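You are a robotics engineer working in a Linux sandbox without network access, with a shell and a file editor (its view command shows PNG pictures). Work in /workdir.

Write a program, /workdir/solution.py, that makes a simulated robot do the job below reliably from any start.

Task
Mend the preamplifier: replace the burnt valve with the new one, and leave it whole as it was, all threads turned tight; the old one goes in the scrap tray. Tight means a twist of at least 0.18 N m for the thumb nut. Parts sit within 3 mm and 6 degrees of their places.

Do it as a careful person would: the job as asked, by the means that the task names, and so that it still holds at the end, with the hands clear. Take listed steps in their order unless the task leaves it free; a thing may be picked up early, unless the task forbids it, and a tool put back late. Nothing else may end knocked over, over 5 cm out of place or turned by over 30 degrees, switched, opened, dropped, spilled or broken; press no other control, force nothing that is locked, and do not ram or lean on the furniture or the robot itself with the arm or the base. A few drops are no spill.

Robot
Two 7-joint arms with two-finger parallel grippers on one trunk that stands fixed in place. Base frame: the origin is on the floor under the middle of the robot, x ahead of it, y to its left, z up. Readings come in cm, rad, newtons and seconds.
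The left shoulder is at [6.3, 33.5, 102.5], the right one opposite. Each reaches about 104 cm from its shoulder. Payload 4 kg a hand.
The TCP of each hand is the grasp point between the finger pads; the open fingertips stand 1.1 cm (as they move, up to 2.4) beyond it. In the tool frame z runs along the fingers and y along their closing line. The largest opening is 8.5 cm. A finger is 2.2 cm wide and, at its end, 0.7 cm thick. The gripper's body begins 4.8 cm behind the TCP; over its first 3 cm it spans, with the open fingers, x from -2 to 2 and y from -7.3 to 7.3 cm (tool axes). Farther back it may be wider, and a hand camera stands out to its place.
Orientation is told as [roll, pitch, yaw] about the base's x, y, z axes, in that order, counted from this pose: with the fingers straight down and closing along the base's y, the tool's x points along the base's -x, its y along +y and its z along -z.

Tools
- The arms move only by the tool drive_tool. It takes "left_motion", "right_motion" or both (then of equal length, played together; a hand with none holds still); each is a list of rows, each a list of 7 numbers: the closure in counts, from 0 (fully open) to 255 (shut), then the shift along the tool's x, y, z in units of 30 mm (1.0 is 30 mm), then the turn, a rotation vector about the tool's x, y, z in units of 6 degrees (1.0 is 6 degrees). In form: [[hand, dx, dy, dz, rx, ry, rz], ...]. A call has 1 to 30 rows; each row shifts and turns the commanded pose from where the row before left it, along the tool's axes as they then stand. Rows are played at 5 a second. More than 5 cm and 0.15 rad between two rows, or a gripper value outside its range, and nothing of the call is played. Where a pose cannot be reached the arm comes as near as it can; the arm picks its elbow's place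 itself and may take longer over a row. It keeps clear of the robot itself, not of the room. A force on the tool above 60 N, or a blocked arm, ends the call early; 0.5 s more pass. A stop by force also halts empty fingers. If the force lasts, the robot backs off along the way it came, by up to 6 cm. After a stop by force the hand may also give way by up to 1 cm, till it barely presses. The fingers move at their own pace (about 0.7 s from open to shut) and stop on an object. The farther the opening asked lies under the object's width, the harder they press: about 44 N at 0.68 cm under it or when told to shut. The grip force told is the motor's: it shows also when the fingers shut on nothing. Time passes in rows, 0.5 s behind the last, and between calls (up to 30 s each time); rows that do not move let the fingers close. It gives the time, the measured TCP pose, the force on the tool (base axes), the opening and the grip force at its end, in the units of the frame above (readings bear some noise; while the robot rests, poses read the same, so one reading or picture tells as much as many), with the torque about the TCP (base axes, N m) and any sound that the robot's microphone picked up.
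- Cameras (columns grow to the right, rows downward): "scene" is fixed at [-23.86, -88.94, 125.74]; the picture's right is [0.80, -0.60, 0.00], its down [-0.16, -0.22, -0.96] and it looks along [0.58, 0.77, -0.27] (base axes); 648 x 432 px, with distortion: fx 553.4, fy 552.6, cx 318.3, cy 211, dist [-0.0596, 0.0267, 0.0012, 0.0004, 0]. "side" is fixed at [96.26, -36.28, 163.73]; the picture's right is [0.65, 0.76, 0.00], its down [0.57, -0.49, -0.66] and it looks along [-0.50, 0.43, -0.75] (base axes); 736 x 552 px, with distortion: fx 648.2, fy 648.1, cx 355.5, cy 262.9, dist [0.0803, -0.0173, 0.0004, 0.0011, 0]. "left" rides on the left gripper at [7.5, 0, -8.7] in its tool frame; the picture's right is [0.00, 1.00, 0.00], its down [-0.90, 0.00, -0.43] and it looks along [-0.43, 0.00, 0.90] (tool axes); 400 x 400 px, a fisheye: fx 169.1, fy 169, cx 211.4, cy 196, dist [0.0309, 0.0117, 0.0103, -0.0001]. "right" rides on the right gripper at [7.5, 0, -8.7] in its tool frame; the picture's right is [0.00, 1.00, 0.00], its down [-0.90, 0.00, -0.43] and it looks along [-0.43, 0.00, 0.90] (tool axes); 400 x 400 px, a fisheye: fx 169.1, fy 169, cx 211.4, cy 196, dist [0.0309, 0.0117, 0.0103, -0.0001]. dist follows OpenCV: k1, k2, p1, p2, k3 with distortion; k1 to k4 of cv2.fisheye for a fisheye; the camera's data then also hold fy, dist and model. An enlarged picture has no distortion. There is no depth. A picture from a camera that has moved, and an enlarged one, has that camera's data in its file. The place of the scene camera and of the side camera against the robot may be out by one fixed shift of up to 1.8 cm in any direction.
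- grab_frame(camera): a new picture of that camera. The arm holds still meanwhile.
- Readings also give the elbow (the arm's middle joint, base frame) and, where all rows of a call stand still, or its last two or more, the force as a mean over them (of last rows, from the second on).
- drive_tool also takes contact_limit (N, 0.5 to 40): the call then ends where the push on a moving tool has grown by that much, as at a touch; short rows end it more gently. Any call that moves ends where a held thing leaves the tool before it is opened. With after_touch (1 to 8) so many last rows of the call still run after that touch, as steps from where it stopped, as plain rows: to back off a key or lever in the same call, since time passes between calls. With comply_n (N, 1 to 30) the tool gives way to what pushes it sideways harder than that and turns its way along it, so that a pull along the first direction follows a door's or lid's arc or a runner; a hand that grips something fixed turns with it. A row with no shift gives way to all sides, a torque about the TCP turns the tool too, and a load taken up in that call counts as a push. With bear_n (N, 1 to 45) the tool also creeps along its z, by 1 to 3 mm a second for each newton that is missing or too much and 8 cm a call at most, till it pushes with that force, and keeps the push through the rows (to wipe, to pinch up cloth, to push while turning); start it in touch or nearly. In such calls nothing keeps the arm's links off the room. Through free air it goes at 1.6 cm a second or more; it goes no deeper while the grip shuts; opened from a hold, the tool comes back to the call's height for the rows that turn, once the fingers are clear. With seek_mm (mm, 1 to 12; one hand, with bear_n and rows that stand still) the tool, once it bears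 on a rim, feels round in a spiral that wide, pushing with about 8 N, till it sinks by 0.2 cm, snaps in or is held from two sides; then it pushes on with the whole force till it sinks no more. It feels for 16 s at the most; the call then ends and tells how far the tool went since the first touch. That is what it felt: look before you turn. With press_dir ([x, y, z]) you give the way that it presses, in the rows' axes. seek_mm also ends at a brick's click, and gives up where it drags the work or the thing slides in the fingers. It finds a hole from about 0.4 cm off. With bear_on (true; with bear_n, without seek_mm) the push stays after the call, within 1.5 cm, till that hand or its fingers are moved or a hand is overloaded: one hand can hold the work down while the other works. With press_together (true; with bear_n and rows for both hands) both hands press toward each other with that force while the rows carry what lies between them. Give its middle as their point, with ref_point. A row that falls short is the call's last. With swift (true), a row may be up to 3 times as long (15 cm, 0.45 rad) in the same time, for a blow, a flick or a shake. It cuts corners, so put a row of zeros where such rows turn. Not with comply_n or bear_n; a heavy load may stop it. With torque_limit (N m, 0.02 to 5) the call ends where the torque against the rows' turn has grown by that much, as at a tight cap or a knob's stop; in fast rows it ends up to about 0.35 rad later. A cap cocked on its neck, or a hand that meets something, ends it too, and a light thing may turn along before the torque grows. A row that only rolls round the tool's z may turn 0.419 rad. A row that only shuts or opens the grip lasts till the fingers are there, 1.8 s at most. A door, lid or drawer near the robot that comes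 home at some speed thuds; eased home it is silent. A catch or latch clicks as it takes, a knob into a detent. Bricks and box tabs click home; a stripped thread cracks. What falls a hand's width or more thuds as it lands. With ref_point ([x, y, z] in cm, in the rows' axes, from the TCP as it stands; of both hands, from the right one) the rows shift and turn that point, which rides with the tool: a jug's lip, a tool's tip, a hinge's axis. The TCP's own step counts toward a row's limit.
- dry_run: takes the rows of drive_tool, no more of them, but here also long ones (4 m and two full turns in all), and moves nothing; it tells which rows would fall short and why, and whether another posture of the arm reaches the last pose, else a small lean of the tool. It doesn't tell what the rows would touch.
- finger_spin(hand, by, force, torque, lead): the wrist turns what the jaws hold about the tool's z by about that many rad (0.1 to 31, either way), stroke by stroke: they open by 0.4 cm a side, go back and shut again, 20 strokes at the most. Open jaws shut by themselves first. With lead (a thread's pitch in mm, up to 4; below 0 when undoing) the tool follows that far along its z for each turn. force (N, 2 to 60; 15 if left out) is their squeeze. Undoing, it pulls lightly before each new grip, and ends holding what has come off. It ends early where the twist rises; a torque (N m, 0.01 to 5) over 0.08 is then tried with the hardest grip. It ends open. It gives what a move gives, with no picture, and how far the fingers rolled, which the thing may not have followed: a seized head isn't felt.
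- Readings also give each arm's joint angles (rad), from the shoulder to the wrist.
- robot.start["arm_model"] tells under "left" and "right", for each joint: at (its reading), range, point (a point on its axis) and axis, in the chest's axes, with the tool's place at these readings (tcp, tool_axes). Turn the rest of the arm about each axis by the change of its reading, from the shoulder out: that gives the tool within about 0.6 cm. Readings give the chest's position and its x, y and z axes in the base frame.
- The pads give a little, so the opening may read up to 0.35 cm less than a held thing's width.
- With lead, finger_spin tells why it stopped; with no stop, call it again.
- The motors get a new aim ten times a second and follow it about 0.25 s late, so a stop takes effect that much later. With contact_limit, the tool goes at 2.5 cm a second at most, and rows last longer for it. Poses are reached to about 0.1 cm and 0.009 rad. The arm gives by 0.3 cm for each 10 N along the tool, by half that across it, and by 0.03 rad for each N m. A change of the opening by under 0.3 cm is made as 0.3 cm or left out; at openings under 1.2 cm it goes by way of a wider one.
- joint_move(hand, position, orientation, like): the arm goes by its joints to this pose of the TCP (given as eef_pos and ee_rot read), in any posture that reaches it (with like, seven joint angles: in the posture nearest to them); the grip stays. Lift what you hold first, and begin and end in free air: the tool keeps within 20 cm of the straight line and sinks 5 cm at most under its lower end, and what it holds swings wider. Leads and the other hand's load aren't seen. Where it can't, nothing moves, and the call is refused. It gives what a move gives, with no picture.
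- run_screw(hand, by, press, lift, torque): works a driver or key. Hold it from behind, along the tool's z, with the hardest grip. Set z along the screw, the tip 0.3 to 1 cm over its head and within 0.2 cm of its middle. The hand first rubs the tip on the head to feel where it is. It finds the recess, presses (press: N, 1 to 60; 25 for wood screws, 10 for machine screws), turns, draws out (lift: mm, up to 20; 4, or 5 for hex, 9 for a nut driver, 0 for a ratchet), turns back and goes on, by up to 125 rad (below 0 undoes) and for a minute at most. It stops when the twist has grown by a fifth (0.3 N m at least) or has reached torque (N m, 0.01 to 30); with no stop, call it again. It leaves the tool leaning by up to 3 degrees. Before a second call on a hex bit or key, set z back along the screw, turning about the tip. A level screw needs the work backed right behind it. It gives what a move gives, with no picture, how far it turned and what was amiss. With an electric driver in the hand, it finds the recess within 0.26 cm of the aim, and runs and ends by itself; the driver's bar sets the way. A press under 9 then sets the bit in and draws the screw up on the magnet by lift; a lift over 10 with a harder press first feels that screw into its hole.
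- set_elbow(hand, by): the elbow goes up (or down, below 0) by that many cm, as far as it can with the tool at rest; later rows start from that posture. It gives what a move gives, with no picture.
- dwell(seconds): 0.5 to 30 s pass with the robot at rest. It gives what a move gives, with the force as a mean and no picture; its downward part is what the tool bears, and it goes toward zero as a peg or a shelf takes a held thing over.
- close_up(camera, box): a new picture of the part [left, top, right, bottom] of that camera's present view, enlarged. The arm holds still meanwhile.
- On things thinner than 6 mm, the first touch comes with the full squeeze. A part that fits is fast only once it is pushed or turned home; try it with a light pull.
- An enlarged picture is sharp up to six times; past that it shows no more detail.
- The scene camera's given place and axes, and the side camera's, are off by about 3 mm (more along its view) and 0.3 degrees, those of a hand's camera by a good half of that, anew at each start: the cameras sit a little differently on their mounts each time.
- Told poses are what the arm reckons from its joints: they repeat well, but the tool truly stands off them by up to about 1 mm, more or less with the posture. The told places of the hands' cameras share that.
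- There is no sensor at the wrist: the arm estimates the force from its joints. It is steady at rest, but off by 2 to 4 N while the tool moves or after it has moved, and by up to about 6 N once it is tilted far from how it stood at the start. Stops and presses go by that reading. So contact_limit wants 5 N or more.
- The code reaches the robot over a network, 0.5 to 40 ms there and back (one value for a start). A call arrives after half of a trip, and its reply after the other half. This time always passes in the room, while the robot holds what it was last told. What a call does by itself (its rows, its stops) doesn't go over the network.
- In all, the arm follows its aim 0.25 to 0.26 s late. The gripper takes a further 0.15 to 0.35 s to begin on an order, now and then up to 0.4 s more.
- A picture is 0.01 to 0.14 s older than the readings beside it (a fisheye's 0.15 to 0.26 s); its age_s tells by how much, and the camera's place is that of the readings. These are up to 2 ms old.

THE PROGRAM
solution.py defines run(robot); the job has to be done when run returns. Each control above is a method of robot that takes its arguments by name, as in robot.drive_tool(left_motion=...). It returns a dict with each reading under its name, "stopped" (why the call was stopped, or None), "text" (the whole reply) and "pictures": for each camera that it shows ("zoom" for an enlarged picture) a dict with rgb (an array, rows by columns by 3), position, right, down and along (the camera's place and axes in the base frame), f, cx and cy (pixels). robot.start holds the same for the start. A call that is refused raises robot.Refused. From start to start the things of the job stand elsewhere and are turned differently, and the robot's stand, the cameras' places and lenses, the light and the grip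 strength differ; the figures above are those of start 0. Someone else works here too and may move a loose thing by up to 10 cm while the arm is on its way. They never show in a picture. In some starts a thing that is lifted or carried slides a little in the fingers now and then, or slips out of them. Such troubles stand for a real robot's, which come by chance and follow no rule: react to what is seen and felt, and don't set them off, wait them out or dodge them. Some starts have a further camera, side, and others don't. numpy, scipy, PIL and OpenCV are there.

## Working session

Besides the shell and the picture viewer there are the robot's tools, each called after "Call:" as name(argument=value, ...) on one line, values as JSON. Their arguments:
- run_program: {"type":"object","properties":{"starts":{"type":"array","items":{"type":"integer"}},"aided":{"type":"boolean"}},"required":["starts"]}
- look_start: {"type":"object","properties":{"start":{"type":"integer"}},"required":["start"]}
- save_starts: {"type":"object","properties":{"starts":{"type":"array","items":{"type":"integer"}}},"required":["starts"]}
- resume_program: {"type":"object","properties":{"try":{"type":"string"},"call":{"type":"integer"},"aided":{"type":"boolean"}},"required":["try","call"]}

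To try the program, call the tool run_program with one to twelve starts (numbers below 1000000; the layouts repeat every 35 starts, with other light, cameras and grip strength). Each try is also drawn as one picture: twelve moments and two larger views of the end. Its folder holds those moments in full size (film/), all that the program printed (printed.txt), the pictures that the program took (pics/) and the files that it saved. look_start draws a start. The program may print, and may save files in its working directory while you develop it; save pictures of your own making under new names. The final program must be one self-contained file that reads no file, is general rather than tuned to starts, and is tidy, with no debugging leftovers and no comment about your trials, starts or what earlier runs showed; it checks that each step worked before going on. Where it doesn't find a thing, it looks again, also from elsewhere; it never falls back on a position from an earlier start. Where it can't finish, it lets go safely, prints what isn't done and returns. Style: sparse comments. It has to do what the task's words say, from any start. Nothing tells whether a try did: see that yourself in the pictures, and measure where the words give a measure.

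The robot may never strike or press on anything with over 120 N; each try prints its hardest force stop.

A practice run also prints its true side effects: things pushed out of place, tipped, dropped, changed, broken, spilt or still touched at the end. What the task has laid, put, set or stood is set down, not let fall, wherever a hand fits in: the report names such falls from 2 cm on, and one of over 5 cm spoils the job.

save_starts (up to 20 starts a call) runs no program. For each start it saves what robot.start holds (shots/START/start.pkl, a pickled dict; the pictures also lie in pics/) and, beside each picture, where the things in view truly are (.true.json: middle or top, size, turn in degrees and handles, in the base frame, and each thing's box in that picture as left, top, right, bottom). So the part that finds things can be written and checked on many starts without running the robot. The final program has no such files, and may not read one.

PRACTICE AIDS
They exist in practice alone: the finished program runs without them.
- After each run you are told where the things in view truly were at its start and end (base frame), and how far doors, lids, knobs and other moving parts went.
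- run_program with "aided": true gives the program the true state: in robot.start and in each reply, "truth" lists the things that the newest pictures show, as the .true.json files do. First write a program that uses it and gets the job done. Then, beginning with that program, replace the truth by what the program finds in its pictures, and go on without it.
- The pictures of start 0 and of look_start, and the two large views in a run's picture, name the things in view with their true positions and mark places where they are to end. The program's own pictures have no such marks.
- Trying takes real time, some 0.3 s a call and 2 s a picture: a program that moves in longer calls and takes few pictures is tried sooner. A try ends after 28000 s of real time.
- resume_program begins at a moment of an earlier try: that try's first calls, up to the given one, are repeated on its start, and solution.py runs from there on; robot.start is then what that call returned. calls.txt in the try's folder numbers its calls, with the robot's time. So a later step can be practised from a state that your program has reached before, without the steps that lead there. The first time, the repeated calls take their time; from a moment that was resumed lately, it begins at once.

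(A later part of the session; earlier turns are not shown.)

```bash
cd /workdir && cat src/10_base.py src/40_arm.py && cat dev/t6.py && cat dev/hook.py
```

```text
"""Replace the preamplifier's burnt valve. Lengths are in cm, angles in rad, poses are 4x4 matrices."""
import functools
import itertools

import cv2
import numpy as np
from scipy.ndimage import maximum_filter
from scipy.optimize import least_squares
from scipy.spatial.transform import Rotation

# The amplifier's frame lies on the mat midway between the studs: x to the right, y away from the robot.
# A part's frame lies at the middle of its top.
STUD_X, SOCKET_X, BOARD_Y = 8.2, (-4.5, 0.0, 4.5), 1.9
DECK_TOP, SOCKET_TOP, VALVE_TOP, BAR_TOP, CAGE_TOP, STUD_TOP, NUT_TOP = 4.0, 5.3, 12.0, 12.5, 12.95, 14.4, 14.55
PITCH, THREAD, TIGHT = 0.1, 0.6, 0.5
UPPER_ARM, FOREARM, HAND_LENGTH, FULL_OPENING = 42.1, 31.45, 30.95, 8.53

CAMERA_AXES = ('right', 'down', 'along')
HEADINGS = np.radians(np.arange(0, 360, 30))
LEANS = (0, 0.1, -0.1, 0.2, -0.2, 0.3, -0.3, 0.4)
UP = np.array([0.0, 0.0, 1.0])
DOWN = np.diag([-1.0, 1.0, -1.0])


class Trouble(Exception):
    """A step did not work."""


def turn(vector):
    return cv2.Rodrigues(np.asarray(vector, float))[0]


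def turn_of(R):
    return Rotation.from_matrix(R).as_rotvec()


def pose(p=(0, 0, 0), R=None):
    T = np.eye(4)
    T[:3, 3] = p
    if R is not None:
        T[:3, :3] = R
    return T


def shift(x=0.0, y=0.0, z=0.0):
    return pose((x, y, z))


def yawed(angle):
    return pose(R=turn(UP * angle))


def pitched(angle):
    return pose(R=turn((0, angle, 0)))


def rolled(angle):
    return pose(R=turn((angle, 0, 0)))


def yaw_of(T):
    return np.arctan2(T[1, 0] - T[0, 1], T[0, 0] + T[1, 1])


def apply(T, points):
    return np.asarray(points, float) @ T[:3, :3].T + T[:3, 3]


def gap(A, B):
    """Distance and angle between two poses."""
    return np.linalg.norm(A[:3, 3] - B[:3, 3]), np.linalg.norm(turn_of(A[:3, :3].T @ B[:3, :3]))


def lifted(T, height):
    return shift(z=height) @ T


def at_height(T, other):
    return lifted(T, (other - T)[2, 3])


def level(T):
    return pose(T[:3, 3]) @ yawed(yaw_of(T))


def hand(heading, lean=0.0):
    """A downward tool with its camera toward `heading` and its wrist leaning the other way."""
    return yawed(heading) @ pose(R=np.diag([1.0, -1.0, -1.0])) @ pitched(lean)


def block(xs, ys, zs):
    return np.array(list(itertools.product(xs, ys, zs)), float)


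inv = np.linalg.inv



def finger_length(width):
    return np.sqrt(5.7 ** 2 - (width / 2 - 0.63) ** 2) - 3.33


def hand_blocks(width):
    """Corners of the pads, the links and the palm in the tool's frame."""
    inner, tip = width / 2, finger_length(width)
    pad = block((-1.15, 1.15), (inner, inner + 0.8), (tip - 3.8, tip))
    link = np.vstack([block((-1.4, 1.4), (inner + 0.6, inner + 1.6), [tip - 2.0]),
                      block((-2.0, 2.0), (min(inner, 1.3), inner + 3.3), [-4.8])])[[0, 4, 1, 5, 2, 6, 3, 7]]
    return [pad, link, pad * (1, -1, 1), link * (1, -1, 1), block((-3.8, 2.0), (-6, 6), (-8, -5.3))]


@functools.cache
def hand_points(width):
    """Points all over the hand, with its camera, its rear box and the wrist."""
    blocks = [*hand_blocks(width)[:4], block((-6.2, 9.3), (-2, 2), (-12, -7.2)),
              block((4, 8.5), (-4.7, 4.7), (-17, -13.5)), block((-1.8, 1.8), (-6.4, 6.4), (-8, -5.3))]
    blocks += [block((-r, r), (-r, r), (z - 4, z)) for r, z in ((4.2, -8), (4.8, -14), (5.4, -20), (6, -26))]
    mixes = [np.column_stack([1 - t, t]) for t in (np.linspace(0, 1, n) for n in (9, 4, 3))]
    return np.vstack([np.einsum('ia,jb,kc,abcd->ijkd', *mixes, b.reshape(2, 2, 2, 3)).reshape(-1, 3) for b in blocks])


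class Arm:
    def __init__(self, robot, readings, side):
        self.robot, self.readings, self.side = robot, readings, side
        chest = pose(readings['chest position'], np.transpose(readings['chest axes']))
        model = readings['arm_model'][side]
        self.shoulder = apply(chest, model['point'][1])
        self.signs = np.resize([-np.sign(model['axis'][0][2]), 1], 7)
        self.closure, self.load, self.error, self.calibrated, self.still = 0, None, np.zeros(6), False, True
        self.lens = readings['pictures'][side]
        self.mount = inv(self.pose) @ pose(self.lens['position'], np.transpose([self.lens[k] for k in CAMERA_AXES]))

    def read(self, name):
        return np.array(self.readings[f'{self.side}_{name}'])

    @property
    def pose(self):
        return pose(self.read('eef_pos'), Rotation.from_euler('xyz', self.read('ee_rot')).as_matrix() @ DOWN)

    @property
    def width(self):
        return float(self.read('gripper_width'))

    @property
    def lost_load(self):
        return self.load is not None and self.width < 0.3

    def call(self, control, **arguments):
        if 'camera' in arguments and not self.still:
            self.call('dwell', seconds=0.5)
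        self.still = control == 'dwell' or 'camera' in arguments
        try:
            reply = getattr(self.robot, control)(**arguments)
        except self.robot.Refused as refusal:
            raise Trouble(f'{control} was refused: {refusal}') from None
        self.readings.update(reply)
        return reply

    def posture(self, T):
        """The wrist's distance from the shoulder, and joint angles with the elbow up and all roll in the last joint."""
        way = apply(T, (0, 0, -HAND_LENGTH)) - self.shoulder
        reach, azimuth = np.linalg.norm(way), np.arctan2(way[1], way[0])
        cosine = (UPPER_ARM ** 2 + reach ** 2 - FOREARM ** 2) / (2 * UPPER_ARM * reach)
        slant = np.arccos(way[2] / reach) - np.arccos(np.clip(cosine, -1, 1))
        out, up = np.hypot(*way[:2]) - UPPER_ARM * np.sin(slant), way[2] - UPPER_ARM * np.cos(slant)
        droop = (np.pi / 2 - np.arctan2(up, out)) % (2 * np.pi)
        wrist = pitched(-droop) @ yawed(-azimuth) @ T
        roll = yaw_of(wrist @ yawed(np.pi))
        return reach, self.signs * (-azimuth, slant, 0, droop - slant, 0, np.arccos(np.clip(wrist[2, 2], -1, 1)), roll)

    def strain(self, T):
        reach, q = self.posture(T)
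        if reach > 73.0 or abs(q[6]) > 2.7 or q[5] > 1.95 or q[3] > 2.45:
            return np.inf
        return 0.15 * max(reach - 68, 0) ** 2 + max(abs(q[6]) - 1.6, 0) + 10 * max(0.3 - q[1], 0)

    def within_reach(self, T, reach=69.0):
        way = apply(T, (0, 0, -HAND_LENGTH)) - self.shoulder
        excess = 1 - np.sqrt(max(reach ** 2 - way[2] ** 2, 0)) / np.hypot(*way[:2])
        return shift(*(-max(excess, 0) * way[:2])) @ T

    def outward(self, point):
        way = point - self.shoulder
        return np.arctan2(way[1], way[0])

    def rows(self, T, step):
        """Rows of a straight move that rolls the last joint the way it can go."""
        here = self.pose
        D = here[:3, :3].T @ T[:3, :3]
        roll = yaw_of(D)
        if abs(roll) > 0.3:
            needed = self.signs[6] * (self.posture(T)[1][6] - self.read('joint angles')[4::2].sum())
            roll += 2 * np.pi * round((needed - roll) / (2 * np.pi))
        swing, way = turn_of(D @ turn(-UP * roll)), (T - here)[:3, 3]
        n = int(max(1, np.ceil(np.linalg.norm(way) / step), np.ceil((abs(roll) + np.linalg.norm(swing)) / 0.14)))
        axes = [here[:3, :3] @ turn(swing * i / n) @ turn(UP * roll * i / n) for i in range(n + 1)]
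        return [[*(way @ a / n / 3), *np.degrees(turn_of(a.T @ b)) / 6] for a, b in zip(axes, axes[1:])]

    def drive(self, rows, **options):
        rows = [[self.closure, *map(float, row)] for row in rows]
        for first in range(0, len(rows), 30):
            reply = self.call('drive_tool', **{f'{self.side}_motion': rows[first:first + 30]}, **options)
            if self.lost_load:
                raise Trouble(f'the {self.load.name} left the fingers')
            if reply['stopped']:
                break
        return reply

    def at(self, T, distance=0.4, angle=0.04):
        return all(np.less(gap(self.pose, T), (distance, angle)))

    def go(self, T, step=None, leeway=0.4):
        for _ in range(2):
            if not self.at(T, 0.03, 0.003):
                stopped = self.drive(self.rows(T, step or (2.0 if self.load else 3.5)))['stopped']
                if stopped:
                    raise Trouble(stopped)
            if self.at(T, leeway, leeway / 10):
                return
        raise Trouble(f'the {self.side} hand falls short')

    def settle(self, T):
        """Work the play out of the last millimetre."""
        for _ in range(3):
            if self.at(T, 0.05, 0.006):
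                break
            self.drive([0.6 * np.array(row) for row in self.rows(T, 1.0)])

    def feel(self, T, step=0.2, limit=6.0):
        """Move toward T; tells whether a touch ended the move."""
        return bool(self.drive(self.rows(T, step), contact_limit=limit)['stopped'])

    def ease(self, T):
        """Go to T where something might be in the way."""
        for _ in range(3):
            before = self.pose
            if not self.feel(T, 0.5, 8.0) or self.at(T, 0.15):
                return self.go(T)
            if self.at(before):
                break
        raise Trouble(f'something is in the way of the {self.side} hand')

    def press(self, force, **options):
        return self.drive([[0] * 6] * 10, bear_n=force, press_dir=(-UP @ self.pose[:3, :3]).tolist(), **options)

    def swing(self, T):
        """Go to T by the joints, into the plain posture."""
        self.call('joint_move', hand=self.side, position=T[:3, 3].tolist(), like=self.posture(T)[1].tolist(),
                  orientation=Rotation.from_matrix(T[:3, :3] @ DOWN).as_euler('xyz').tolist())

    def jaws(self, width):
        self.closure = int(np.clip(255 * (1 - width / FULL_OPENING), 0, 255))
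        self.drive([[0] * 6])

    def view(self, picture, of_load=False):
        blocks = hand_blocks(self.width)
        if self.load and not of_load:
            blocks.append(apply(self.load.in_hand, self.load.corners))
        return View(picture, self.error, [apply(self.pose, corners) for corners in blocks])

    def look(self, camera=None):
        picture = self.call('grab_frame', camera=camera or self.side)['pictures'][camera or self.side]
        return View(picture) if camera else self.view(picture)

    def close_up(self, outline, T, margin=1.0, of_load=False):
        """An enlarged picture of an outline at T, with a margin in cm."""
        camera = self.pose @ self.mount
        whole = View({**self.lens, 'position': camera[:3, 3], **dict(zip(CAMERA_AXES, camera[:3, :3].T))})
        points = apply(T, outline(apply(inv(T), whole.eye))[:, 0])
        pixels = whole.project(points[:, None] + apply(pose(R=T[:3, :3]), margin * block((-1, 1), (-1, 1), [0])))
        size = self.lens['rgb'].shape[0]
        low, high = np.clip([pixels.min((0, 1)), pixels.max((0, 1))], 0, size)
        half = np.clip((high - low).max() / 2, size / 12, 0.38 * size)
        middle = np.clip((low + high) / 2, half, size - half)
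        box = np.round([*(middle - half), *(middle + half)]).astype(int).tolist()
        return self.view(self.call('close_up', camera=self.side, box=box)['pictures']['zoom'], of_load)
# planner check over all layouts, with true places
exec(open('dev/lib.py').read())
sys.path.insert(0,'.'); from dev_list import things
class R: pass
for i in [int(a) for a in sys.argv[1:]] or range(35):
    r=R(); r.start=pickle.load(open(f'shots/{i}/start.pkl','rb')); ch=[t for k,t in things(i).items() if k[0]=='preamplifier chassis'][0]
    j=Job(r); A=shift(*ch['centre'][:2],76.9)@yawed(np.radians(ch['yaw']))@shift(y=-1.9)
    j.place_amplifier(A); j.board=A; j.new.pose, j.tray.pose = A @ shift(17.5, 6.4, 7.9), A @ shift(27.2, -1.6, 3.0)
    for a in j.arms: a.calibrated=np.hypot(*(A[:3,3]-a.shoulder)[:2])<84
    j.burnt=j.valves[2]; j.new.home=j.burnt.home; out='%d %s'%(i,''.join(a.side[0] for a in j.arms if a.calibrated)); t=time.time()
    for p,kind in [(j.nuts[0],'p'),(j.nuts[1],'p'),(j.cage,'p'),(j.bar,'p'),(j.burnt,'s'),(j.new,'h'),(j.bar,'h'),(j.cage,'h'),(j.nuts[0],'h'),(j.nuts[1],'h')]:
        pl={'p':j.parking,'h':j.homing,'s':lambda p:j.scrapping}[kind](p)
        try: arm,start,grip=j.plan(p,pl)
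        except Trouble as e: out+=' | FAIL '+p.name; continue
        j.arm=arm; c,goal=j.best_place(arm,p,start,grip,pl); c0=j.cost(arm,p,start,grip,j.obstacles(p))
        t0,t1=inv(A)@start@grip,inv(A)@goal@grip; hd=lambda T:round(np.degrees(np.arctan2(T[1,0],T[0,0])))
        out+=' |%s %d>%d'%(arm.side[0],hd(t0),hd(t1))+(' L%d'%np.degrees(np.arcsin(t1[2,0])) if abs(t1[2,0])>.01 else '')+(' @%d'%round(t1[0,3]) if kind=='p' and p.round else '')+(' c%.0f'%(c+c0) if c+c0>7 else '')
        p.pose=goal if kind!='s' else j.tray.pose @ shift(3.9, 0, -1.0) @ pitched(np.pi / 2)
    print(out,round(time.time()-t,1))


# ---- development only ----
import pickle as _pk, os as _os, traceback as _tb, time as _time
_REPLAY = None
_LIMIT = 9e99
_FAULTS = {}
_log, _sheet, _G = [], [], {'truth': None, 'n': 0, 'job': None}
_print = print
def print(*a):
    line = ' '.join(map(str, a))
    with open('log.txt', 'a') as f: f.write(line + '\n')
    if line.startswith(('Trouble', 'Not done', 'Traceback', 'calls')): _print(line)
def _show(T): return '%s y%.2f t%.1f,%.1f' % (np.round(T[:3, 3], 2).tolist(), np.degrees(yaw_of(T)), *np.degrees(T[:2, 2]))
def _pack(r):
    r = dict(r)
    if r.get('pictures'): r['pictures'] = {k: {**p, 'rgb': cv2.imencode('.png', p['rgb'])[1]} for k, p in r['pictures'].items()}
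    return r
def _unpack(r):
    r = dict(r)
    if r.get('pictures'): r['pictures'] = {k: {**p, 'rgb': cv2.imdecode(p['rgb'], 1)} for k, p in r['pictures'].items()}
    return r
class _Rec:
    def __init__(s, robot):
        s.robot, s.Refused, s.old = robot, robot.Refused, []
        s.start = robot.start
        if _REPLAY:
            s.old = _pk.load(open(_REPLAY[0], 'rb'))[:_REPLAY[1] + 1]; s.start = _unpack(s.old[0][2])
        _log.append(('start', {}, _pack(s.start))); _G['truth'] = s.start.get('truth')
    def fault(s, name, k):
        """Open the fingers on the way, now and then, to practise the recovery."""
        job = _G['job']; arm = job and job.arm
        if not (_FAULTS and name == 'drive_tool' and arm and arm.load) or len(k) > 1: return
        key = [a for a in _FAULTS if a in arm.load.name]; rows = k[arm.side + '_motion']
        rng = _G.setdefault('rng', np.random.default_rng(int(1000 * abs(s.start['left_eef_pos'][0] + 7 * s.start['right_eef_pos'][1])) + _FAULTS.get('seed', 0)))
        if not key or len(rows) < 4 or _G.get(arm.load.name, 0) >= _FAULTS[key[0]][1] or rng.random() > _FAULTS[key[0]][0] * len(rows) / 20: return
        _G[arm.load.name] = _G.get(arm.load.name, 0) + 1; i = int(rng.integers(1, len(rows)))
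        wide = int(255 * (1 - arm.load.opening / FULL_OPENING))
        s.robot.drive_tool(**{arm.side + '_motion': rows[:i] + [[wide, *row[1:]] for row in rows[i:i + 3]]})
        r = s.robot.drive_tool(**{arm.side + '_motion': [[255] + [0] * 6] * 3})
        print('Trouble INJECTED', arm.load.name, 'at', np.round(apply(inv(job.amp), r[arm.side + '_eef_pos']), 1))
        return {**r, 'stopped': 'injected drop'}
    def __getattr__(s, name):
        def call(**k):
            n = _G['n'] = len(_log)
            if _time.time() > _LIMIT: raise SystemError('dev time limit')
            if n < len(s.old):
                if s.old[n][0] != name: print('!! replay differs', n, name, s.old[n][0])
                r = _unpack(s.old[n][2])
            else:
                r = s.fault(name, k) or getattr(s.robot, name)(**k)
            _log.append((name, k, _pack(r)))
            if r.get('truth'): _G['truth'] = r['truth']
            h = k.get('hand') or ('left' if 'left_motion' in k else 'right' if 'right_motion' in k else None)
            if h:
                o = {a: b for a, b in k.items() if a in ('contact_limit', 'bear_n', 'seek_mm', 'by')}
                print('   #%d %s %s n%d %s p%s w%.2f F%s q%s' % (n, h[0], name[:5], len(k.get(h + '_motion', [])), o or '', r[h + '_eef_pos'], r[h + '_gripper_width'], r[h + '_force'], np.round(r[h + '_joint angles'], 1).tolist()),
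                      *['%s=%s' % (a, r[a]) for a in ('stopped', 'heard', 'fingers rolled') if r.get(a)])
            return r
        return call
_matches = matches
def matches(v, outline, T, span, slack=None, count=4):
    m = _matches(v, outline, T, span, slack, count)
    import sys
    who = sys._getframe(1).f_code.co_name; F, share = m[0]
    if who == 'sightings':
        fr = sys._getframe(2)
        while fr.f_code.co_name.startswith('<'): fr = fr.f_back
        who = fr.f_code.co_name + ':' + fr.f_back.f_code.co_name
    job = _G['job']; P = F @ job.arm.load.in_hand if who == 'sight_load' else F
    near = ''
    ts = [t for t in (_G['truth'] or []) if 'foot_top_z' in t]
    if who in ('fit_amplifier', 'sight_target'):
        ts = [t for t in ts if t['name'] == 'preamplifier chassis']
        if ts:
            A = shift(*ts[0]['centre'][:2], ts[0]['foot_top_z'][0]) @ yawed(np.radians(ts[0]['yaw'])) @ shift(y=-1.9)
            near = 'inA ' + _show(inv(A) @ P)
    elif ts:
        t = min(ts, key=lambda t: np.linalg.norm(np.r_[t['centre'][:2], t['foot_top_z'][1]] - P[:3, 3]))
        near = '%s err%s tilt%s' % (t['name'], np.round(P[:3, 3] - np.r_[t['centre'][:2], t['foot_top_z'][1]], 2).tolist(), t['tilt'])
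    print('  fit #%d %s %s share %s moved %s | %s' % (_G['n'], who, _show(P), [round(float(s), 2) for _, s in m[:3]], _show(inv(T) @ F), near))
    im = v.rgb[..., ::-1].copy(); mk = v.mask(); im[mk < .5] = im[mk < .5] // 2 + np.uint8((60, 0, 60))
    for p in trace(v, outline, F)[0]:
        if np.abs(p).max() < 5000: cv2.circle(im, (int(p[0] * 16), int(p[1] * 16)), 12, (0, 255, 0), -1, cv2.LINE_AA, 4)
    cv2.putText(im, '%d %s %.2f' % (_G['n'], who, share), (3, 16), 0, .6, (0, 255, 255), 1)
    cv2.imwrite('fit_%04d%s.jpg' % (_G['n'], ('_%d' % len(_sheet)) * who.endswith('hunt')), im, [cv2.IMWRITE_JPEG_QUALITY, 92])
    _sheet.append(dict(n=_G['n'], who=who, error=job.arm.error if job.arm else None, cover=v.cover, T=T, F=F, P=P, share=share, span=span, slack=slack,
                       load=job.arm and job.arm.load and job.arm.load.name, in_hand=job.arm and job.arm.load and job.arm.load.in_hand, tool=job.arm and job.arm.pose))
    return m
_init = Bench.__init__
def _i(self, robot): _G['job'] = self; _init(self, robot)
Bench.__init__ = _i
_cal = Bench.calibrate
def _c(self, arm): _cal(self, arm); print('  CAL', arm.side, np.round(arm.error[:3], 3), np.round(arm.error[3:], 4), _show(self.amp))
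Bench.calibrate = _c
_loc = Bench.locate
def _l(self, arm, part, grip):
    b = part.pose; r = _loc(self, arm, part, grip)
    ts = [t for t in (_G['truth'] or []) if 'foot_top_z' in t]; e = ''
    if ts:
        t = min(ts, key=lambda t: np.linalg.norm(np.r_[t['centre'][:2], t['foot_top_z'][1]] - part.pose[:3, 3]))
        e = '%s err%s' % (t['name'], np.round(part.pose[:3, 3] - np.r_[t['centre'][:2], t['foot_top_z'][1]], 2).tolist())
    print('  LOC #%d' % _G['n'], part.name, r, _show(part.pose), 'by', np.round((part.pose - b)[:3, 3], 2).tolist(), e); return r
Bench.locate = _l
_bs = Bench.bar_sightings
def _b(self, bar, middle):
    n0 = len(_log); got = False
    for T in _bs(self, bar, middle):
        ts = [t for t in (_G['truth'] or []) if t['name'] == 'clamp bar']; got = True
        print('  BAR #%d' % _G['n'], _show(inv(self.amp) @ T @ shift(z=-0.4)), 'pitch %.0f' % np.degrees(np.arcsin(T[2, 0])), ts and (np.round(apply(inv(self.amp), ts[0]['centre']), 1).tolist(), ts[0]['tilt']))
        yield T
    ts = [t for t in (_G['truth'] or []) if t['name'] == 'clamp bar']
    print('  BAR none', n0, ts and (np.round(apply(inv(self.amp), ts[0]['centre']), 1).tolist(), ts[0]['tilt']))
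Bench.bar_sightings = _b
_cs = Bench.cage_sightings
def _cg(self, cage, middle):
    r = _cs(self, cage, middle); ts = [t for t in (_G['truth'] or []) if t['name'] == 'valve cage']
    print('Trouble CAGE #%d' % _G['n'], [(_show(inv(self.amp) @ T @ shift(z=-4.475))) for T in r], ts and (np.round(apply(inv(self.amp), ts[0]['centre']), 1).tolist(), ts[0]['tilt']))
    return r
Bench.cage_sightings = _cg
_look = Arm.look
def _lk(self, camera=None):
    v = _look(self, camera); _sheet.append(dict(n=_G['n'], who='look', error=self.error, cover=v.cover)); return v
Arm.look = _lk
_steps = Job.steps
def _s(self):
    rng = np.random.default_rng(int(1000 * abs(self.arms[0].readings['left_eef_pos'][0])) + _FAULTS.get('seed', 0))
    def wrong(part):
        if rng.random() < _FAULTS.get('move', 0):
            a, d = rng.uniform(0, 2 * np.pi), rng.uniform(3, 10)
            part.pose = shift(d * np.cos(a), d * np.sin(a)) @ part.pose
            print('Trouble MOVED', part.name, np.round(apply(inv(self.amp), part.pose[:3, 3]), 1))
    for st in _steps(self):
        if 'move' in _FAULTS:
            if st[0].startswith('put back'): yield 'move', wrong, st[2]
            if st[0].startswith('plug'): yield 'move', wrong, self.new
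            if st[0].endswith('tray'): yield 'move', wrong, self.tray
        yield st
        if st[0] == 'take off the cage' and 'cageloop' in _FAULTS:
            for _ in range(_FAULTS['cageloop']):
                yield 'loop on', self.refit, self.cage
                yield 'loop off', self.put_aside, self.cage
            return
        if st[0] == 'take off the clamp bar':
            for _ in range(_FAULTS.get('loop', 0)):
                yield 'loop on', self.refit, self.bar
                yield 'loop off', self.put_aside, self.bar
Job.steps = _s
_run = run
def run(robot):
    t = _time.time(); rec = _Rec(robot)
    if any(np.allclose(robot.start['pictures']['left']['position'], p, atol=0.02) for p in _FAULTS.get('skip', ())): _FAULTS.clear()
    try: _run(rec)
    except Exception: print(_tb.format_exc())
    _pk.dump(_log, open('log.pkl', 'wb')); _pk.dump(_sheet, open('fits.pkl', 'wb'))
    print('calls', len(_log), 'real', round(_time.time() - t), 'began', _time.strftime('%H:%M:%S', _time.gmtime(t)))
```

```bash
cd /workdir && cat src/20_view.py src/30_shapes.py src/35_fit.py src/45_board.py && cat dev/ed.py dev/ev.py dev/slips.py && ls runs | tail -40
```

```text
class View:
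    """A picture with its camera; `error` is the camera's shift and turn on its mount."""

    def __init__(self, picture, error=np.zeros(6), cover=()):
        self.picture, self.rgb, self.cover = picture, picture['rgb'], list(cover)
        axes = np.array([picture[k] for k in CAMERA_AXES], float)
        self.eye = picture['position'] + error[:3] @ axes
        self.axes = turn(error[3:]) @ axes
        self.tensors, self.clear = {}, None

    def project(self, points):
        pic = self.picture
        d = (points - self.eye) @ self.axes.T
        side = np.hypot(d[..., 0], d[..., 1]) + 1e-9
        if pic.get('model') == 'fisheye':
            angle = np.arctan2(side, d[..., 2])
            radius = angle * np.polyval([*pic['dist'][::-1], 1], np.minimum(angle, 1.4) ** 2)
        else:
            radius = side / np.maximum(d[..., 2], 1e-3)
            if 'dist' in pic:
                radius = radius * np.polyval([*pic['dist'][1::-1], 1], np.minimum(radius, 1.5) ** 2)
        return d[..., :2] * (radius / side)[..., None] * (pic['f'], pic.get('fy', pic['f'])) + (pic['cx'], pic['cy'])

    @staticmethod
    def sample(image, pixels):
        return cv2.remap(image, pixels.astype(np.float32), None, cv2.INTER_LINEAR)

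    def mask(self):
        """1 where the picture shows the room, 0 where the hand is in the way."""
        if self.clear is None:
            self.clear = np.ones(self.rgb.shape[:2], np.float32)
            for corners in self.cover:
                hull = cv2.convexHull(np.clip(self.project(corners), -2e4, 2e4).astype(np.int32))
                cv2.fillConvexPoly(self.clear, hull, 0)
        return self.clear

    def colours(self, points):
        """Colours at an (n, m, 3) array of points, and whether these are in sight."""
        pixels = self.project(points)
        return self.sample(self.rgb.astype(np.float32), pixels), self.sample(self.mask(), pixels) > 0.9

    def edge_strength(self, pixels, along, blur):
        """Contrast of edges that run in the given directions at the given pixels."""
        if blur not in self.tensors:
            r, g, b = np.log(cv2.GaussianBlur(self.rgb.astype(np.float32), (0, 0), blur) + 20).transpose(2, 0, 1)
            channels = np.dstack([(r + g + b) / 3, 0.8 * (r - b), 0.8 * (r - g)])
            gx, gy = (cv2.Scharr(channels, -1, *d, scale=2.5 * blur / 32) for d in ((1, 0), (0, 1)))
            tensor = np.dstack([(gx * gx).sum(2), (gx * gy).sum(2), (gy * gy).sum(2)])
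            self.tensors[blur] = tensor * self.mask()[..., None]
        xx, xy, yy = self.sample(self.tensors[blur], pixels).transpose(2, 0, 1)
        tx, ty = (along / (np.linalg.norm(along, axis=-1, keepdims=True) + 1e-9)).transpose(2, 0, 1)
        lengthwise = np.maximum(xx * tx * tx + 2 * xy * tx * ty + yy * ty * ty, 0)
        return np.maximum(np.sqrt(np.maximum(xx + yy - lengthwise, 0)) - np.sqrt(lengthwise), 0)


def blueness(rgb):
    r, g, b = np.moveaxis(rgb, -1, 0)
    return np.clip((np.minimum(g, b) - r) / (g + 15) / 0.08, 0, 1) * (b < 1.7 * g)


def redness(rgb):
    r, g, b = np.moveaxis(rgb, -1, 0)
    return np.clip(((r - np.maximum(g, b)) / (r + 15) - 0.5) / 0.12, 0, 1) * (g < 1.3 * b + 5)


def streaks(rgb):
    """How much more orange than their surroundings narrow stripes are."""
    r, g, b = np.log(cv2.GaussianBlur(rgb.astype(np.float32), (0, 0), 1) + 8).transpose(2, 0, 1)
    orange = np.clip(np.minimum(r - g, g - b), 0.2, 0.7)
    stripes = cv2.morphologyEx(orange, cv2.MORPH_TOPHAT, cv2.getStructuringElement(cv2.MORPH_ELLIPSE, (41, 41)))
    return cv2.GaussianBlur(np.minimum(stripes, 0.25), (0, 0), 2.5)


def spottiness(rgb, radius):
    """How much a spot differs from its surroundings on nearly all sides, the more the yellower it is."""
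    r, g, b = np.log(cv2.GaussianBlur(rgb, (0, 0), radius / 4) + 20).transpose(2, 0, 1)
    colour = np.dstack([(r + g + b) / 6, r - b, r - g])
    ways = np.round(radius * np.column_stack([np.cos(HEADINGS), np.sin(HEADINGS)])).astype(int)
    contrasts = [np.linalg.norm(colour - np.roll(colour, way, (0, 1)), axis=2) for way in ways]
    return np.sort(contrasts, axis=0)[1] * (r > b) * np.clip((g - b) / 0.45, 0.3, 1)


def plane(frame, xs, ys, z=0.0):
    return apply(frame, np.stack([*np.meshgrid(xs, ys), np.full((len(ys), len(xs)), z)], -1))



# An outline is an array of edge points, each with the edge's direction, as seen from `eye` in the thing's frame.
def ring(radius, z=0.0, x=0.0, y=0.0, facing=None):
    angles = np.linspace(0, 2 * np.pi, int(14 + 22 * radius), endpoint=False)
    out = np.column_stack([np.cos(angles), np.sin(angles), 0 * angles])
    edges = np.stack([(x, y, z) + radius * out, np.cross(UP, out)], 1)
    return edges if facing is None else edges[((facing - edges[:, 0]) * out).sum(1) > 0]


def line(a, b, spacing=0.5):
    a, b = np.array(a, float), np.array(b, float)
    length = np.linalg.norm(b - a)
    points = np.linspace(a, b, int(length / spacing) + 3)[1:-1]
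    return np.stack([points, np.broadcast_to((b - a) / length, points.shape)], 1)


def rectangle(width, depth, z=0.0, y=0.0, spacing=0.5, corner=0.0):
    w, d, c = width / 2, depth / 2, corner
    return np.vstack([line((c - w, y + s * d, z), (w - c, y + s * d, z), spacing) for s in (-1, 1)]
                     + [line((s * w, y + c - d, z), (s * w, y + d - c, z), spacing / 2) for s in (-1, 1)])


def flanks(eye, radius, low, high):
    """The two sides of an upright cylinder."""
    distance = np.hypot(*eye[:2])
    if distance < 1.5 * radius:
        return np.zeros((0, 2, 3))
    angles = np.arctan2(eye[1], eye[0]) + np.array([-1, 1]) * np.arccos(radius / distance)
    feet = radius * np.column_stack([np.cos(angles), np.sin(angles)])
    return np.vstack([line((*foot, low), (*foot, high), 0.2) for foot in feet])


def dome(eye, radius, z):
    """The skyline of the upper half of a ball."""
    sight = eye - z * UP
    distance = np.linalg.norm(sight)
    R = Rotation.align_vectors([sight], [UP])[0].as_matrix()
    edges = ring(radius * np.sqrt(1 - (radius / distance) ** 2), radius ** 2 / distance) @ R.T
    edges[:, 0] += z * UP
    return edges[edges[:, 0, 2] > z]


def cylinder(eye, radius, low, high):
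    rims = [ring(radius, z, facing=None if whole else eye) for z, whole in ((high, eye[2] > high), (low, eye[2] < low))]
    return np.vstack([*rims, flanks(eye, radius, low, high)])


def nut_outline(eye):
    if eye[2] > np.hypot(*eye[:2]):
        return np.vstack([ring(1.285, -0.03), ring(0.35, -0.04), ring(1.3, -1.1, facing=eye)[::2]])
    collar = behind(lambda eye: cylinder(eye, 0.68, -1.6, -1.1), [((-1.2, -1.2, -1.1), (1.2, 1.2, 0))])(eye)
    holes = [ring(0.35, z) for z, in_sight in ((0, eye[2] > 3), (-1.6, eye[2] < -4)) if in_sight]
    return np.vstack([cylinder(eye, 1.285, -1.08, -0.03), collar, *holes])


def cage_outline(eye):
    return np.vstack([rectangle(21, 5.6), ring(0.4, x=-STUD_X), ring(0.4, x=STUD_X)])


def bar_outline(eye):
    middle, half = -0.4 * UP, np.array([9.5, 1.7, 0.4])
    sight, edges = eye - middle, []
    for (a, b, c), (s, t) in itertools.product(((0, 1, 2), (1, 2, 0), (2, 0, 1)), itertools.product((-1, 1), repeat=2)):
        if (s * sight[a] > half[a]) != (t * sight[b] > half[b]):
            ends = np.zeros((2, 3))
            ends[:, a], ends[:, b], ends[:, c] = s, t, (-1, 1)
            edges.append(line(*middle + half * ends, 0.5 if c == 0 else 0.25))
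    if abs(sight[2]) > 0.3 * abs(sight[1]):
        edges += [ring(1.08, 0.4 * np.sign(sight[2]) - 0.4, x)[::2] for x in SOCKET_X]
    return np.vstack(edges)


def valve_outline(eye):
    return np.vstack([dome(eye, 1.41, -1.2), flanks(eye, 1.39, -5.1, -1.2)[::2],
                      ring(1.55, -5.12, facing=eye), ring(1.55, -6.47, facing=eye), flanks(eye, 1.55, -6.47, -5.12)])


def burnt_outline(eye):
    return np.vstack([valve_outline(eye), ring(1.4, -1.96, facing=eye)])


def socket_outline(eye):
    return np.vstack([ring(radius) for radius in (1.68, 1.04, 0.68, 0.46)])


def stud_outline(eye):
    return np.vstack([ring(0.2), ring(0.3, -0.1, facing=-eye), flanks(eye, 0.3, -1.3, -0.1)])


def tray_outline(eye):
    return np.vstack([rectangle(11.5, 8.5, corner=0.7), rectangle(10.9, 7.9, corner=0.7)])


def chassis_outline(eye):
    cans = [ring(1.18, 9.0, x, 6.9)[::2] for x in (3.0, 7.5)]
    return np.vstack([rectangle(23.9, 14.9, DECK_TOP, 2.47, 0.8, 0.3), *cans])


def moved(outline, T):
    """The outline of a thing that stands at T."""
    def placed(eye):
        edges = outline(apply(inv(T), eye)) @ T[:3, :3].T
        edges[:, 0] += T[:3, 3]
        return edges
    return placed


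def joined(*outlines):
    return lambda eye: np.vstack([outline(eye) for outline in outlines])


def behind(outline, boxes):
    """What is left of an outline behind boxes, each given by its lowest and highest corner."""
    def visible(eye):
        edges = outline(eye)
        for corners in boxes:
            crossings = (np.array(corners)[:, None] - eye) / (edges[:, 0] - eye + 1e-9)
            enter, leave = crossings.min(0).max(1), crossings.max(0).min(1)
            edges = edges[enter > np.minimum(leave, 0.97)]
        return edges
    return visible


def nudged(T, x):
    return T @ pose(x[:3], turn(x[3:]))


def trace(view, outline, T):
    """Pixels of an outline, its normals there, and how they move along these as the pose changes."""
    points, tangents = outline(apply(inv(T), view.eye)).transpose(1, 0, 2)
    steps = [tangents, *np.eye(3), *(np.cross(axis, points) for axis in np.eye(3))]
    pixels = view.project(apply(T, points))
    motion = (view.project(apply(T, np.array([points + 1e-3 * step for step in steps]))) - pixels) / 1e-3
    normals = motion[0, :, ::-1] * (1, -1) / (np.linalg.norm(motion[0], axis=1, keepdims=True) + 1e-9)
    return pixels, normals, (motion[1:] * normals).sum(2).T


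def nearest_edges(view, outline, T, reach):
    """For each outline point: whether it is in sight, the best edge's offset and strength, and the point's motion."""
    pixels, normals, motion = trace(view, outline, T)
    offsets = np.linspace(-reach, reach, 25)
    along = np.repeat(normals[:, None, ::-1] * (1, -1), len(offsets), 1)
    strength = view.edge_strength(pixels[:, None] + offsets[:, None] * normals[:, None], along, 1 + reach // 8)
    before, here, after = strength[:, :-2], strength[:, 1:-1], strength[:, 2:]
    merit = np.log1p(here / 0.03) * (here > before) * (here >= after) * np.exp(-(offsets[1:-1] / reach) ** 2)
    at = np.arange(len(pixels)), merit.argmax(1)
    between = (after - before)[at] / (2 * (2 * here - before - after)[at] + 1e-9)
    miss = offsets[at[1] + 1] + np.clip(between, -1, 1) * reach / 12
    return view.sample(view.mask(), pixels[None])[0] > 0.9, miss, here[at] * (merit[at] > 0), motion


def refine(views, outline, T, slack, reach, x):
    """Pull an outline onto the pictures' edges; `slack` is how well T is known, in its own axes.

    Gives the pose and the share of the outline that lies on edges."""
    prior = np.diag(1 / np.maximum(slack, 1e-6) ** 2)
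    for reach in (reach, 0.7 * reach, 4.0, 3.0, 3.0, 3.0):
        seen, *edges = map(np.concatenate, zip(*(nearest_edges(view, outline, nudged(T, x), reach) for view in views)))
        if seen.mean() < 0.25:
            return T, 0.0
        miss, strength, motion = (values[seen] for values in edges)
        firm, step = np.clip(strength / 0.05 - 0.2, 0, 1), np.zeros(6)
        variance = 1 + 0.03 ** 2 * (motion[:, :2] ** 2).sum(1).mean()
        for _ in range(4):
            weight = firm * 20 / seen.sum() / variance / (1 + ((miss - motion @ step) / (0.3 * reach)) ** 2)
            step = np.linalg.solve(motion.T * weight @ motion + prior, motion.T * weight @ miss - prior @ x)
        x = x + step
    return nudged(T, x), np.sum(firm / (1 + ((miss - motion @ step) / 2) ** 4)) / max(seen.sum(), 0.6 * len(seen))


def search(view, outline, T, span, count):
    """The best matches on a grid of poses within `span` of T, and the grid's step in pixels."""
    extent = np.multiply(span, np.sqrt((trace(view, outline, T)[2] ** 2).mean(0)))
    step = 3.0
    while np.prod(2 * np.round(extent / step) + 1) > 40000:
        step *= 1.15
    sizes = 2 * np.round(extent / step).astype(int) + 1
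    ticks = [np.linspace(-s, s, n) if n > 1 else [0.0] for s, n in zip(span, sizes)]
    shifts, turns = (np.array(list(itertools.product(*part))) for part in (ticks[:3], ticks[3:]))
    scores = np.zeros((len(shifts), len(turns)))
    for k, vector in enumerate(turns):
        edges = moved(outline, pose(R=turn(vector)))(apply(inv(T), view.eye))
        points, tangents = edges[np.linspace(0, len(edges) - 1, 70).astype(int)].transpose(1, 0, 2)
        for part in np.array_split(np.arange(len(shifts)), len(shifts) // 5000 + 1):
            pixels, ahead = (view.project(apply(T, p + shifts[part, None])) for p in (points, points + 0.01 * tangents))
            strength = view.edge_strength(pixels, ahead - pixels, round(0.5 * step, 1))
            scores[part, k] = np.log1p(np.minimum(strength, 0.4) / 0.03).mean(1)
    peaks = scores * (scores == maximum_filter(scores.reshape(sizes), 3).reshape(scores.shape))
    best = zip(*np.unravel_index(np.argsort(-peaks, axis=None)[:count], peaks.shape))
    return [np.r_[shifts[i], turns[k]] for i, k in best if peaks[i, k] > 0], step


def matches(view, outline, T, span, slack=None, count=4):
    """Fitted poses within `span` of T with their shares, the best first."""
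    slack = np.array(span if slack is None else slack, float)
    starts, step = search(view, outline, T, span, count)
    fits = [refine([view], outline, T, slack, max(5.0, 1.5 * step), x) for x in [np.zeros(6), *starts]]

    def merit(fit):
        change = inv(T) @ fit[0]
        surprise = np.sum((np.r_[change[:3, 3], turn_of(change[:3, :3])] / np.maximum(slack, 1e-3)) ** 2)
        return fit[1] - min(0.02 * surprise, 0.15)

    return sorted(fits, key=merit, reverse=True)


def strongest(fits, count):
    return sorted(fits, key=lambda fit: -fit[1])[:count]


def orange_lines(views, points, length, count=6):
    """Poses of lines, along x, that run through an array of points and lie on orange stripes in the pictures."""
    maps = [streaks(view.rgb) * view.mask() for view in views]

    def votes(places):
        return sum(view.sample(image, view.project(places)) for view, image in zip(views, maps))

    def line_votes(lines):
        heading, slope = lines[:, 3:].T
        ways = np.column_stack([np.cos(heading) * np.cos(slope), np.sin(heading) * np.cos(slope), -np.sin(slope)])
        return votes(lines[:, None, :3] + np.linspace(-length / 2, length / 2, 19)[:, None] * ways[:, None]).sum(1)

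    random, odds = np.random.default_rng(0), votes(points).ravel().astype(float) ** 6 + 1e-12
    middles = random.choice(points.reshape(-1, 3), 30000, p=odds / odds.sum())
    lines = np.column_stack([middles, random.uniform(0, np.pi, len(middles)), random.normal(0, 0.4, len(middles))])
    lines = lines[np.argsort(-line_votes(lines))]
    for _ in range(count):
        best = lines[0]
        for spread in (1, 0.5, 0.25):
            near = best + spread * random.normal(0, (0.7, 0.7, 0.7, 0.06, 0.06), (1000, 5))
            best = near[line_votes(near).argmax()]
        T = pose(best[:3]) @ yawed(best[3]) @ pitched(best[4])
        yield T
        lines = lines[1:][(abs(apply(inv(T), lines[1:, :3])) > (5, 2.5, 4)).any(1)]
        if not len(lines):
            return


def board_guesses(views):
    """Poses of the amplifier's frame at which the pictures show a blue mat with a gap in its middle."""
    xs, ys = np.arange(-20.0, 120), np.arange(-110.0, 110)
    grid = plane(np.eye(4), np.arange(-45.0, 46), np.arange(-45.0, 46))
    guesses = []
    for height in range(68, 88, 3):
        blue, red, seen = np.zeros((3, len(ys), len(xs)), np.float32)
        for view in views:
            rgb, visible = view.colours(plane(np.eye(4), xs, ys, height))
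            visible &= rgb.max(-1) > 12
            blue, red, seen = blue + blueness(rgb) * visible, red + redness(rgb) * visible, seen + visible
        blue, red = blue / (seen + 0.3), red / (seen + 0.3)
        for yaw in np.radians(np.arange(-180, 180, 4)):
            u, v, _ = np.moveaxis(apply(inv(shift(y=BOARD_Y)) @ yawed(-yaw), grid), -1, 0)
            inside = np.minimum(33 - abs(u), 9 - abs(v))
            mat = 1.0 * ((inside > 0) & (abs(u) > 13)) - 0.8 * ((inside < -1) & (inside > -5)) - 0.5 * (
                (abs(u) < 10) & (abs(v) < 6))
            tray = 1.0 * ((inside > 0) & (u > 18))
            score = sum(cv2.filter2D(image, -1, kernel, borderType=cv2.BORDER_CONSTANT)
                        for image, kernel in ((blue, mat), (red, tray)))
            score *= np.add.outer(ys * np.cos(yaw), -xs * np.sin(yaw)) > 0
            row, column = np.unravel_index(score.argmax(), score.shape)
            guesses.append((score.max(), shift(xs[column], ys[row], height) @ yawed(yaw)))
    return [T for _, T in sorted(guesses, key=lambda guess: -guess[0])[:3]]
def sub(path, a, b):
    s = open(path).read()
    assert s.count(a) == 1, (path, a, s.count(a))
    open(path, 'w').write(s.replace(a, b))
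def between(path, a, b, new):
    s = open(path).read()
    assert s.count(a) == 1, (path, a, s.count(a))
    i = s.index(a); j = s.index(b, i) if b else len(s)
    open(path, 'w').write(s[:i] + new + s[j:])
B, J, A, S, F, V, Z, D = ['/workdir/src/%s.py' % n for n in '50_bench 60_job 40_arm 30_shapes 35_fit 20_view 10_base 45_board'.split()]
import sys,re,glob,os
# ev.py BATCH : events worth a look
for d in sorted(glob.glob('runs/%s*'%sys.argv[1])):
    f=d+'/log.txt' if os.path.exists(d+'/log.txt') else d+'/printed.txt'
    print('==',d); n=0; spins=[]
    for l in open(f):
        m=re.search(r'#(\d+)',l)
        if m: n=int(m[1])
        l=re.sub(r' t-?0\.0,-?0\.0| y-?0\.00| q\[.*?\]| tilt0','',l.strip()).replace(', ',',')
        if ' finge ' in l:
            spins.append(re.search(r'rolled=(\S+)',l)[1][:5]+('T' if 'twist' in l else 'H' if 'too hard' in l else 'O' if 'come off' in l else '?' if 'stopped' in l else '')); continue
        s=re.search(r'share \[([\d.]+)',l); show=False
        if s and float(s[1])<0.62 and 'sightings:' not in l: show=True
        if l.startswith('LOC') and 'False' in l: show=True
        if 'sight_load' in l:
            m=re.search(r'moved \[(.*?)\](?: y\S+)?(?: t(\S+),)?',l); v=[abs(float(x)) for x in m[1].split(',')]
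            show|=max(v)>0.3 or abs(float(m[2] or 0))>3
        if re.search('Trouble|Not done|Error|seek|Traceback',l) or ('heard' in l and not re.search('heard=(pop|snap)$',l)) or ('stopped' in l and 'as much as was asked' not in l) or ('stopped' in l and "8.0}" in l): show=True
        if show: print('  ',n,l[:190])
    print('   spins',' '.join(spins))
# slips.py BATCHGLOB : true motion of the load in the tool's frame
exec(open('dev/lib.py').read())
for d in sorted(sum([glob.glob('runs/'+g) for g in sys.argv[1:]],[])):
    r=Run(d[5:]); out=[]; held=None; total=0
    for n,(c,k,rep) in enumerate(r.log):
        h='left' if 'left_motion' in k else 'right' if 'right_motion' in k else None
        if not h: continue
        cl=k[h+'_motion'][-1][0]
        if cl<255:
            if held: total+=rep['time_s']-held[2]
            held=None; continue
        T=pose(rep[h+'_eef_pos'],Rotation.from_euler('xyz',rep[h+'_ee_rot']).as_matrix()@DOWN)
        ts=[t for t in rep.get('truth') or [] if 'centre' in t and t['name'] in ('thumb nut','valve','burnt valve','clamp bar','valve cage')]
        if held is None:
            w=rep[h+'_gripper_width']; names=['thumb nut'] if w<2.65 else ['valve','burnt valve'] if w<3.1 else ['clamp bar'] if w<4 else ['valve cage']
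            ts=[t for t in ts if t['name'] in names]
            if not ts: continue
            t=min(ts,key=lambda t:np.linalg.norm(t['centre'][:2]-T[:2,3])); held=[t['name'],apply(inv(T),t['centre']),rep['time_s'],t['tilt']]; continue
        ts=[t for t in ts if t['name']==held[0]]
        if not ts: continue
        t=min(ts,key=lambda t:np.linalg.norm(apply(inv(T),t['centre'])-held[1])); p=apply(inv(T),t['centre'])
        if np.linalg.norm(p-held[1])>0.33:
            out.append('%d %s +%.0fs %s%s'%(n,held[0].split()[-1],rep['time_s']-held[2],'DROP' if rep[h+'_gripper_width']<2.35 else np.round(p-held[1],1).tolist(),' t%d'%t['tilt'] if t['tilt']>2 else '')); held[1]=p
    print(d[5:],'held %.0fs'%total,'; '.join(out).replace(', ',','))
035_start9
036_start108
036_start111
036_start117
036_start119
036_start120
036_start123
036_start124
036_start127
036_start130
036_start133
036_start137
036_start138
037_start108
038_start123
039_start137
040_start700
040_start703
040_start706
040_start709
040_start712
040_start715
040_start718
040_start721
040_start724
040_start727
040_start730
040_start733
041_start1
041_start13
041_start17
041_start2
041_start22
041_start26
041_start31
041_start5
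041_start703
041_start709
041_start730
041_start8
```

```bash
cd /workdir && cat dev/drops.py | head -30; ls runs | sed 's/_start.*//' | sort | uniq -c | tail -16 | tr '\n' ';'; echo; timeout 500 python dev/slips.py '036_*' '035_*' '034_*' 2>&1 | cut -c1-260 | tail -40
```

```text
exec(open('/workdir/dev/lib.py').read())
import re
for d in sorted(sum([glob.glob('runs/'+g) for g in sys.argv[1:]],[])):
    r=Run(d[5:]); ch=[t for n in range(len(r.log)) for t in r.truth(n,'preamplifier chassis')]
    if not ch: continue
    ch=ch[0]; A=shift(*ch['centre'][:2],76.9)@yawed(np.radians(ch['yaw']))@shift(y=-1.9); n=0; inj=False
    for l in open(d+'/log.txt'):
        m=re.search(r'#(\d+)',l)
        if m: n=int(m[1])
        if 'INJECTED' in l: inj=True
        if 'left the fingers' in l:
            if 'nut' in l:
                m=n+1
                while m<len(r.log)-1 and r.log[m][0] not in('grab_frame','close_up'): m+=1
                k=r.log[n][1]; h='left' if 'left_motion' in k else 'right'
                print(d[5:],n,'inj' if inj else 'REAL','hand',np.round(apply(inv(A),r.log[n][2][h+'_eef_pos'])).tolist(),l[13:18],[(np.round(apply(inv(A),t['centre']),1).tolist(),t['tilt']) for t in r.truth(m,'thumb nut')])
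            inj=False
      1 026;      1 027;      1 028;      1 029;     12 030;      1 031;      1 032;      1 033;      1 034;     12 035;     12 036;      1 037;      1 038;      1 039;     12 040;     12 041;
034_start29 held 26s 38 nut +2s DROP; 39 nut +4s DROP; 40 nut +6s DROP; 44 nut +14s DROP; 52 nut +22s DROP
035_start13 held 352s 92 nut +7s DROP; 288 cage +2s [0.1,0.0,1.5]; 363 bar +7s [-0.1,-0.1,0.3]
035_start17 held 319s 255 bar +8s DROP; 331 bar +4s DROP; 626 cage +11s [0.1,0.1,0.4]; 797 nut +8s [-0.1,-0.0,-0.3]
035_start19 held 91s 123 nut +10s [0.3,-0.2,0.1]; 197 nut +19s [0.3,-0.2,0.1]; 258 bar +3s DROP; 287 bar +6s DROP t142
035_start20 held 328s 188 nut +10s [-0.1,0.1,-0.4]; 233 cage +22s [-0.0,0.0,1.1]
035_start21 held 312s 614 nut +8s DROP
035_start23 held 322s 300 bar +6s DROP; 664 nut +8s DROP
035_start26 held 337s 288 bar +6s DROP; 331 bar +6s DROP; 371 bar +4s DROP; 424 bar +13s DROP t15
035_start28 held 130s 116 nut +10s DROP; 325 bar +4s DROP; 370 bar +10s DROP
035_start29 held 355s 208 nut +28s [0.0,-0.0,-0.3]; 343 bar +4s DROP; 581 bar +4s DROP; 624 bar +4s DROP
035_start30 held 314s 279 bar +7s [-0.0,-0.0,0.3]; 314 bar +3s DROP
035_start33 held 135s 269 bar +3s DROP; 332 bar +4s DROP; 378 bar +9s DROP t90; 876 nut +2s DROP; 877 nut +4s DROP
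035_start9 held 335s 271 bar +9s DROP; 315 bar +4s DROP; 585 bar +6s DROP; 626 bar +4s DROP
036_start108 held 77s 87 nut +10s DROP t180; 261 nut +4s DROP t26
036_start111 held 274s 496 bar +4s DROP
036_start117 held 283s 270 bar +10s DROP; 548 cage +19s [-0.0,0.0,0.4] t3
036_start119 held 477s 441 bar +4s DROP; 595 nut +2s [0.0,-0.0,1.2]; 598 nut +10s DROP t180; 817 nut +4s DROP t180; 1114 nut +6s [-0.1,-0.0,-0.3]
036_start120 held 410s 162 nut +9s DROP t180; 329 nut +14s DROP t17; 599 bar +10s DROP t5; 641 bar +7s DROP t6; 838 nut +6s DROP
036_start123 held 39s 190 nut +12s DROP t143
036_start124 held 282s 124 nut +11s [0.0,-0.3,0.1]; 192 nut +10s DROP; 268 cage +8s [-0.0,0.1,0.3]; 580 nut +4s DROP
036_start127 held 427s 541 nut +8s DROP t180; 841 nut +8s DROP t180
036_start130 held 286s 160 nut +13s DROP; 262 bar +7s DROP t26; 305 bar +6s DROP t16
036_start133 held 292s 115 nut +10s DROP; 220 nut +12s DROP
036_start137 held 164s 190 nut +10s DROP t180; 442 nut +4s DROP t39
036_start138 held 301s 114 nut +9s DROP; 301 bar +9s DROP; 342 bar +3s DROP
```

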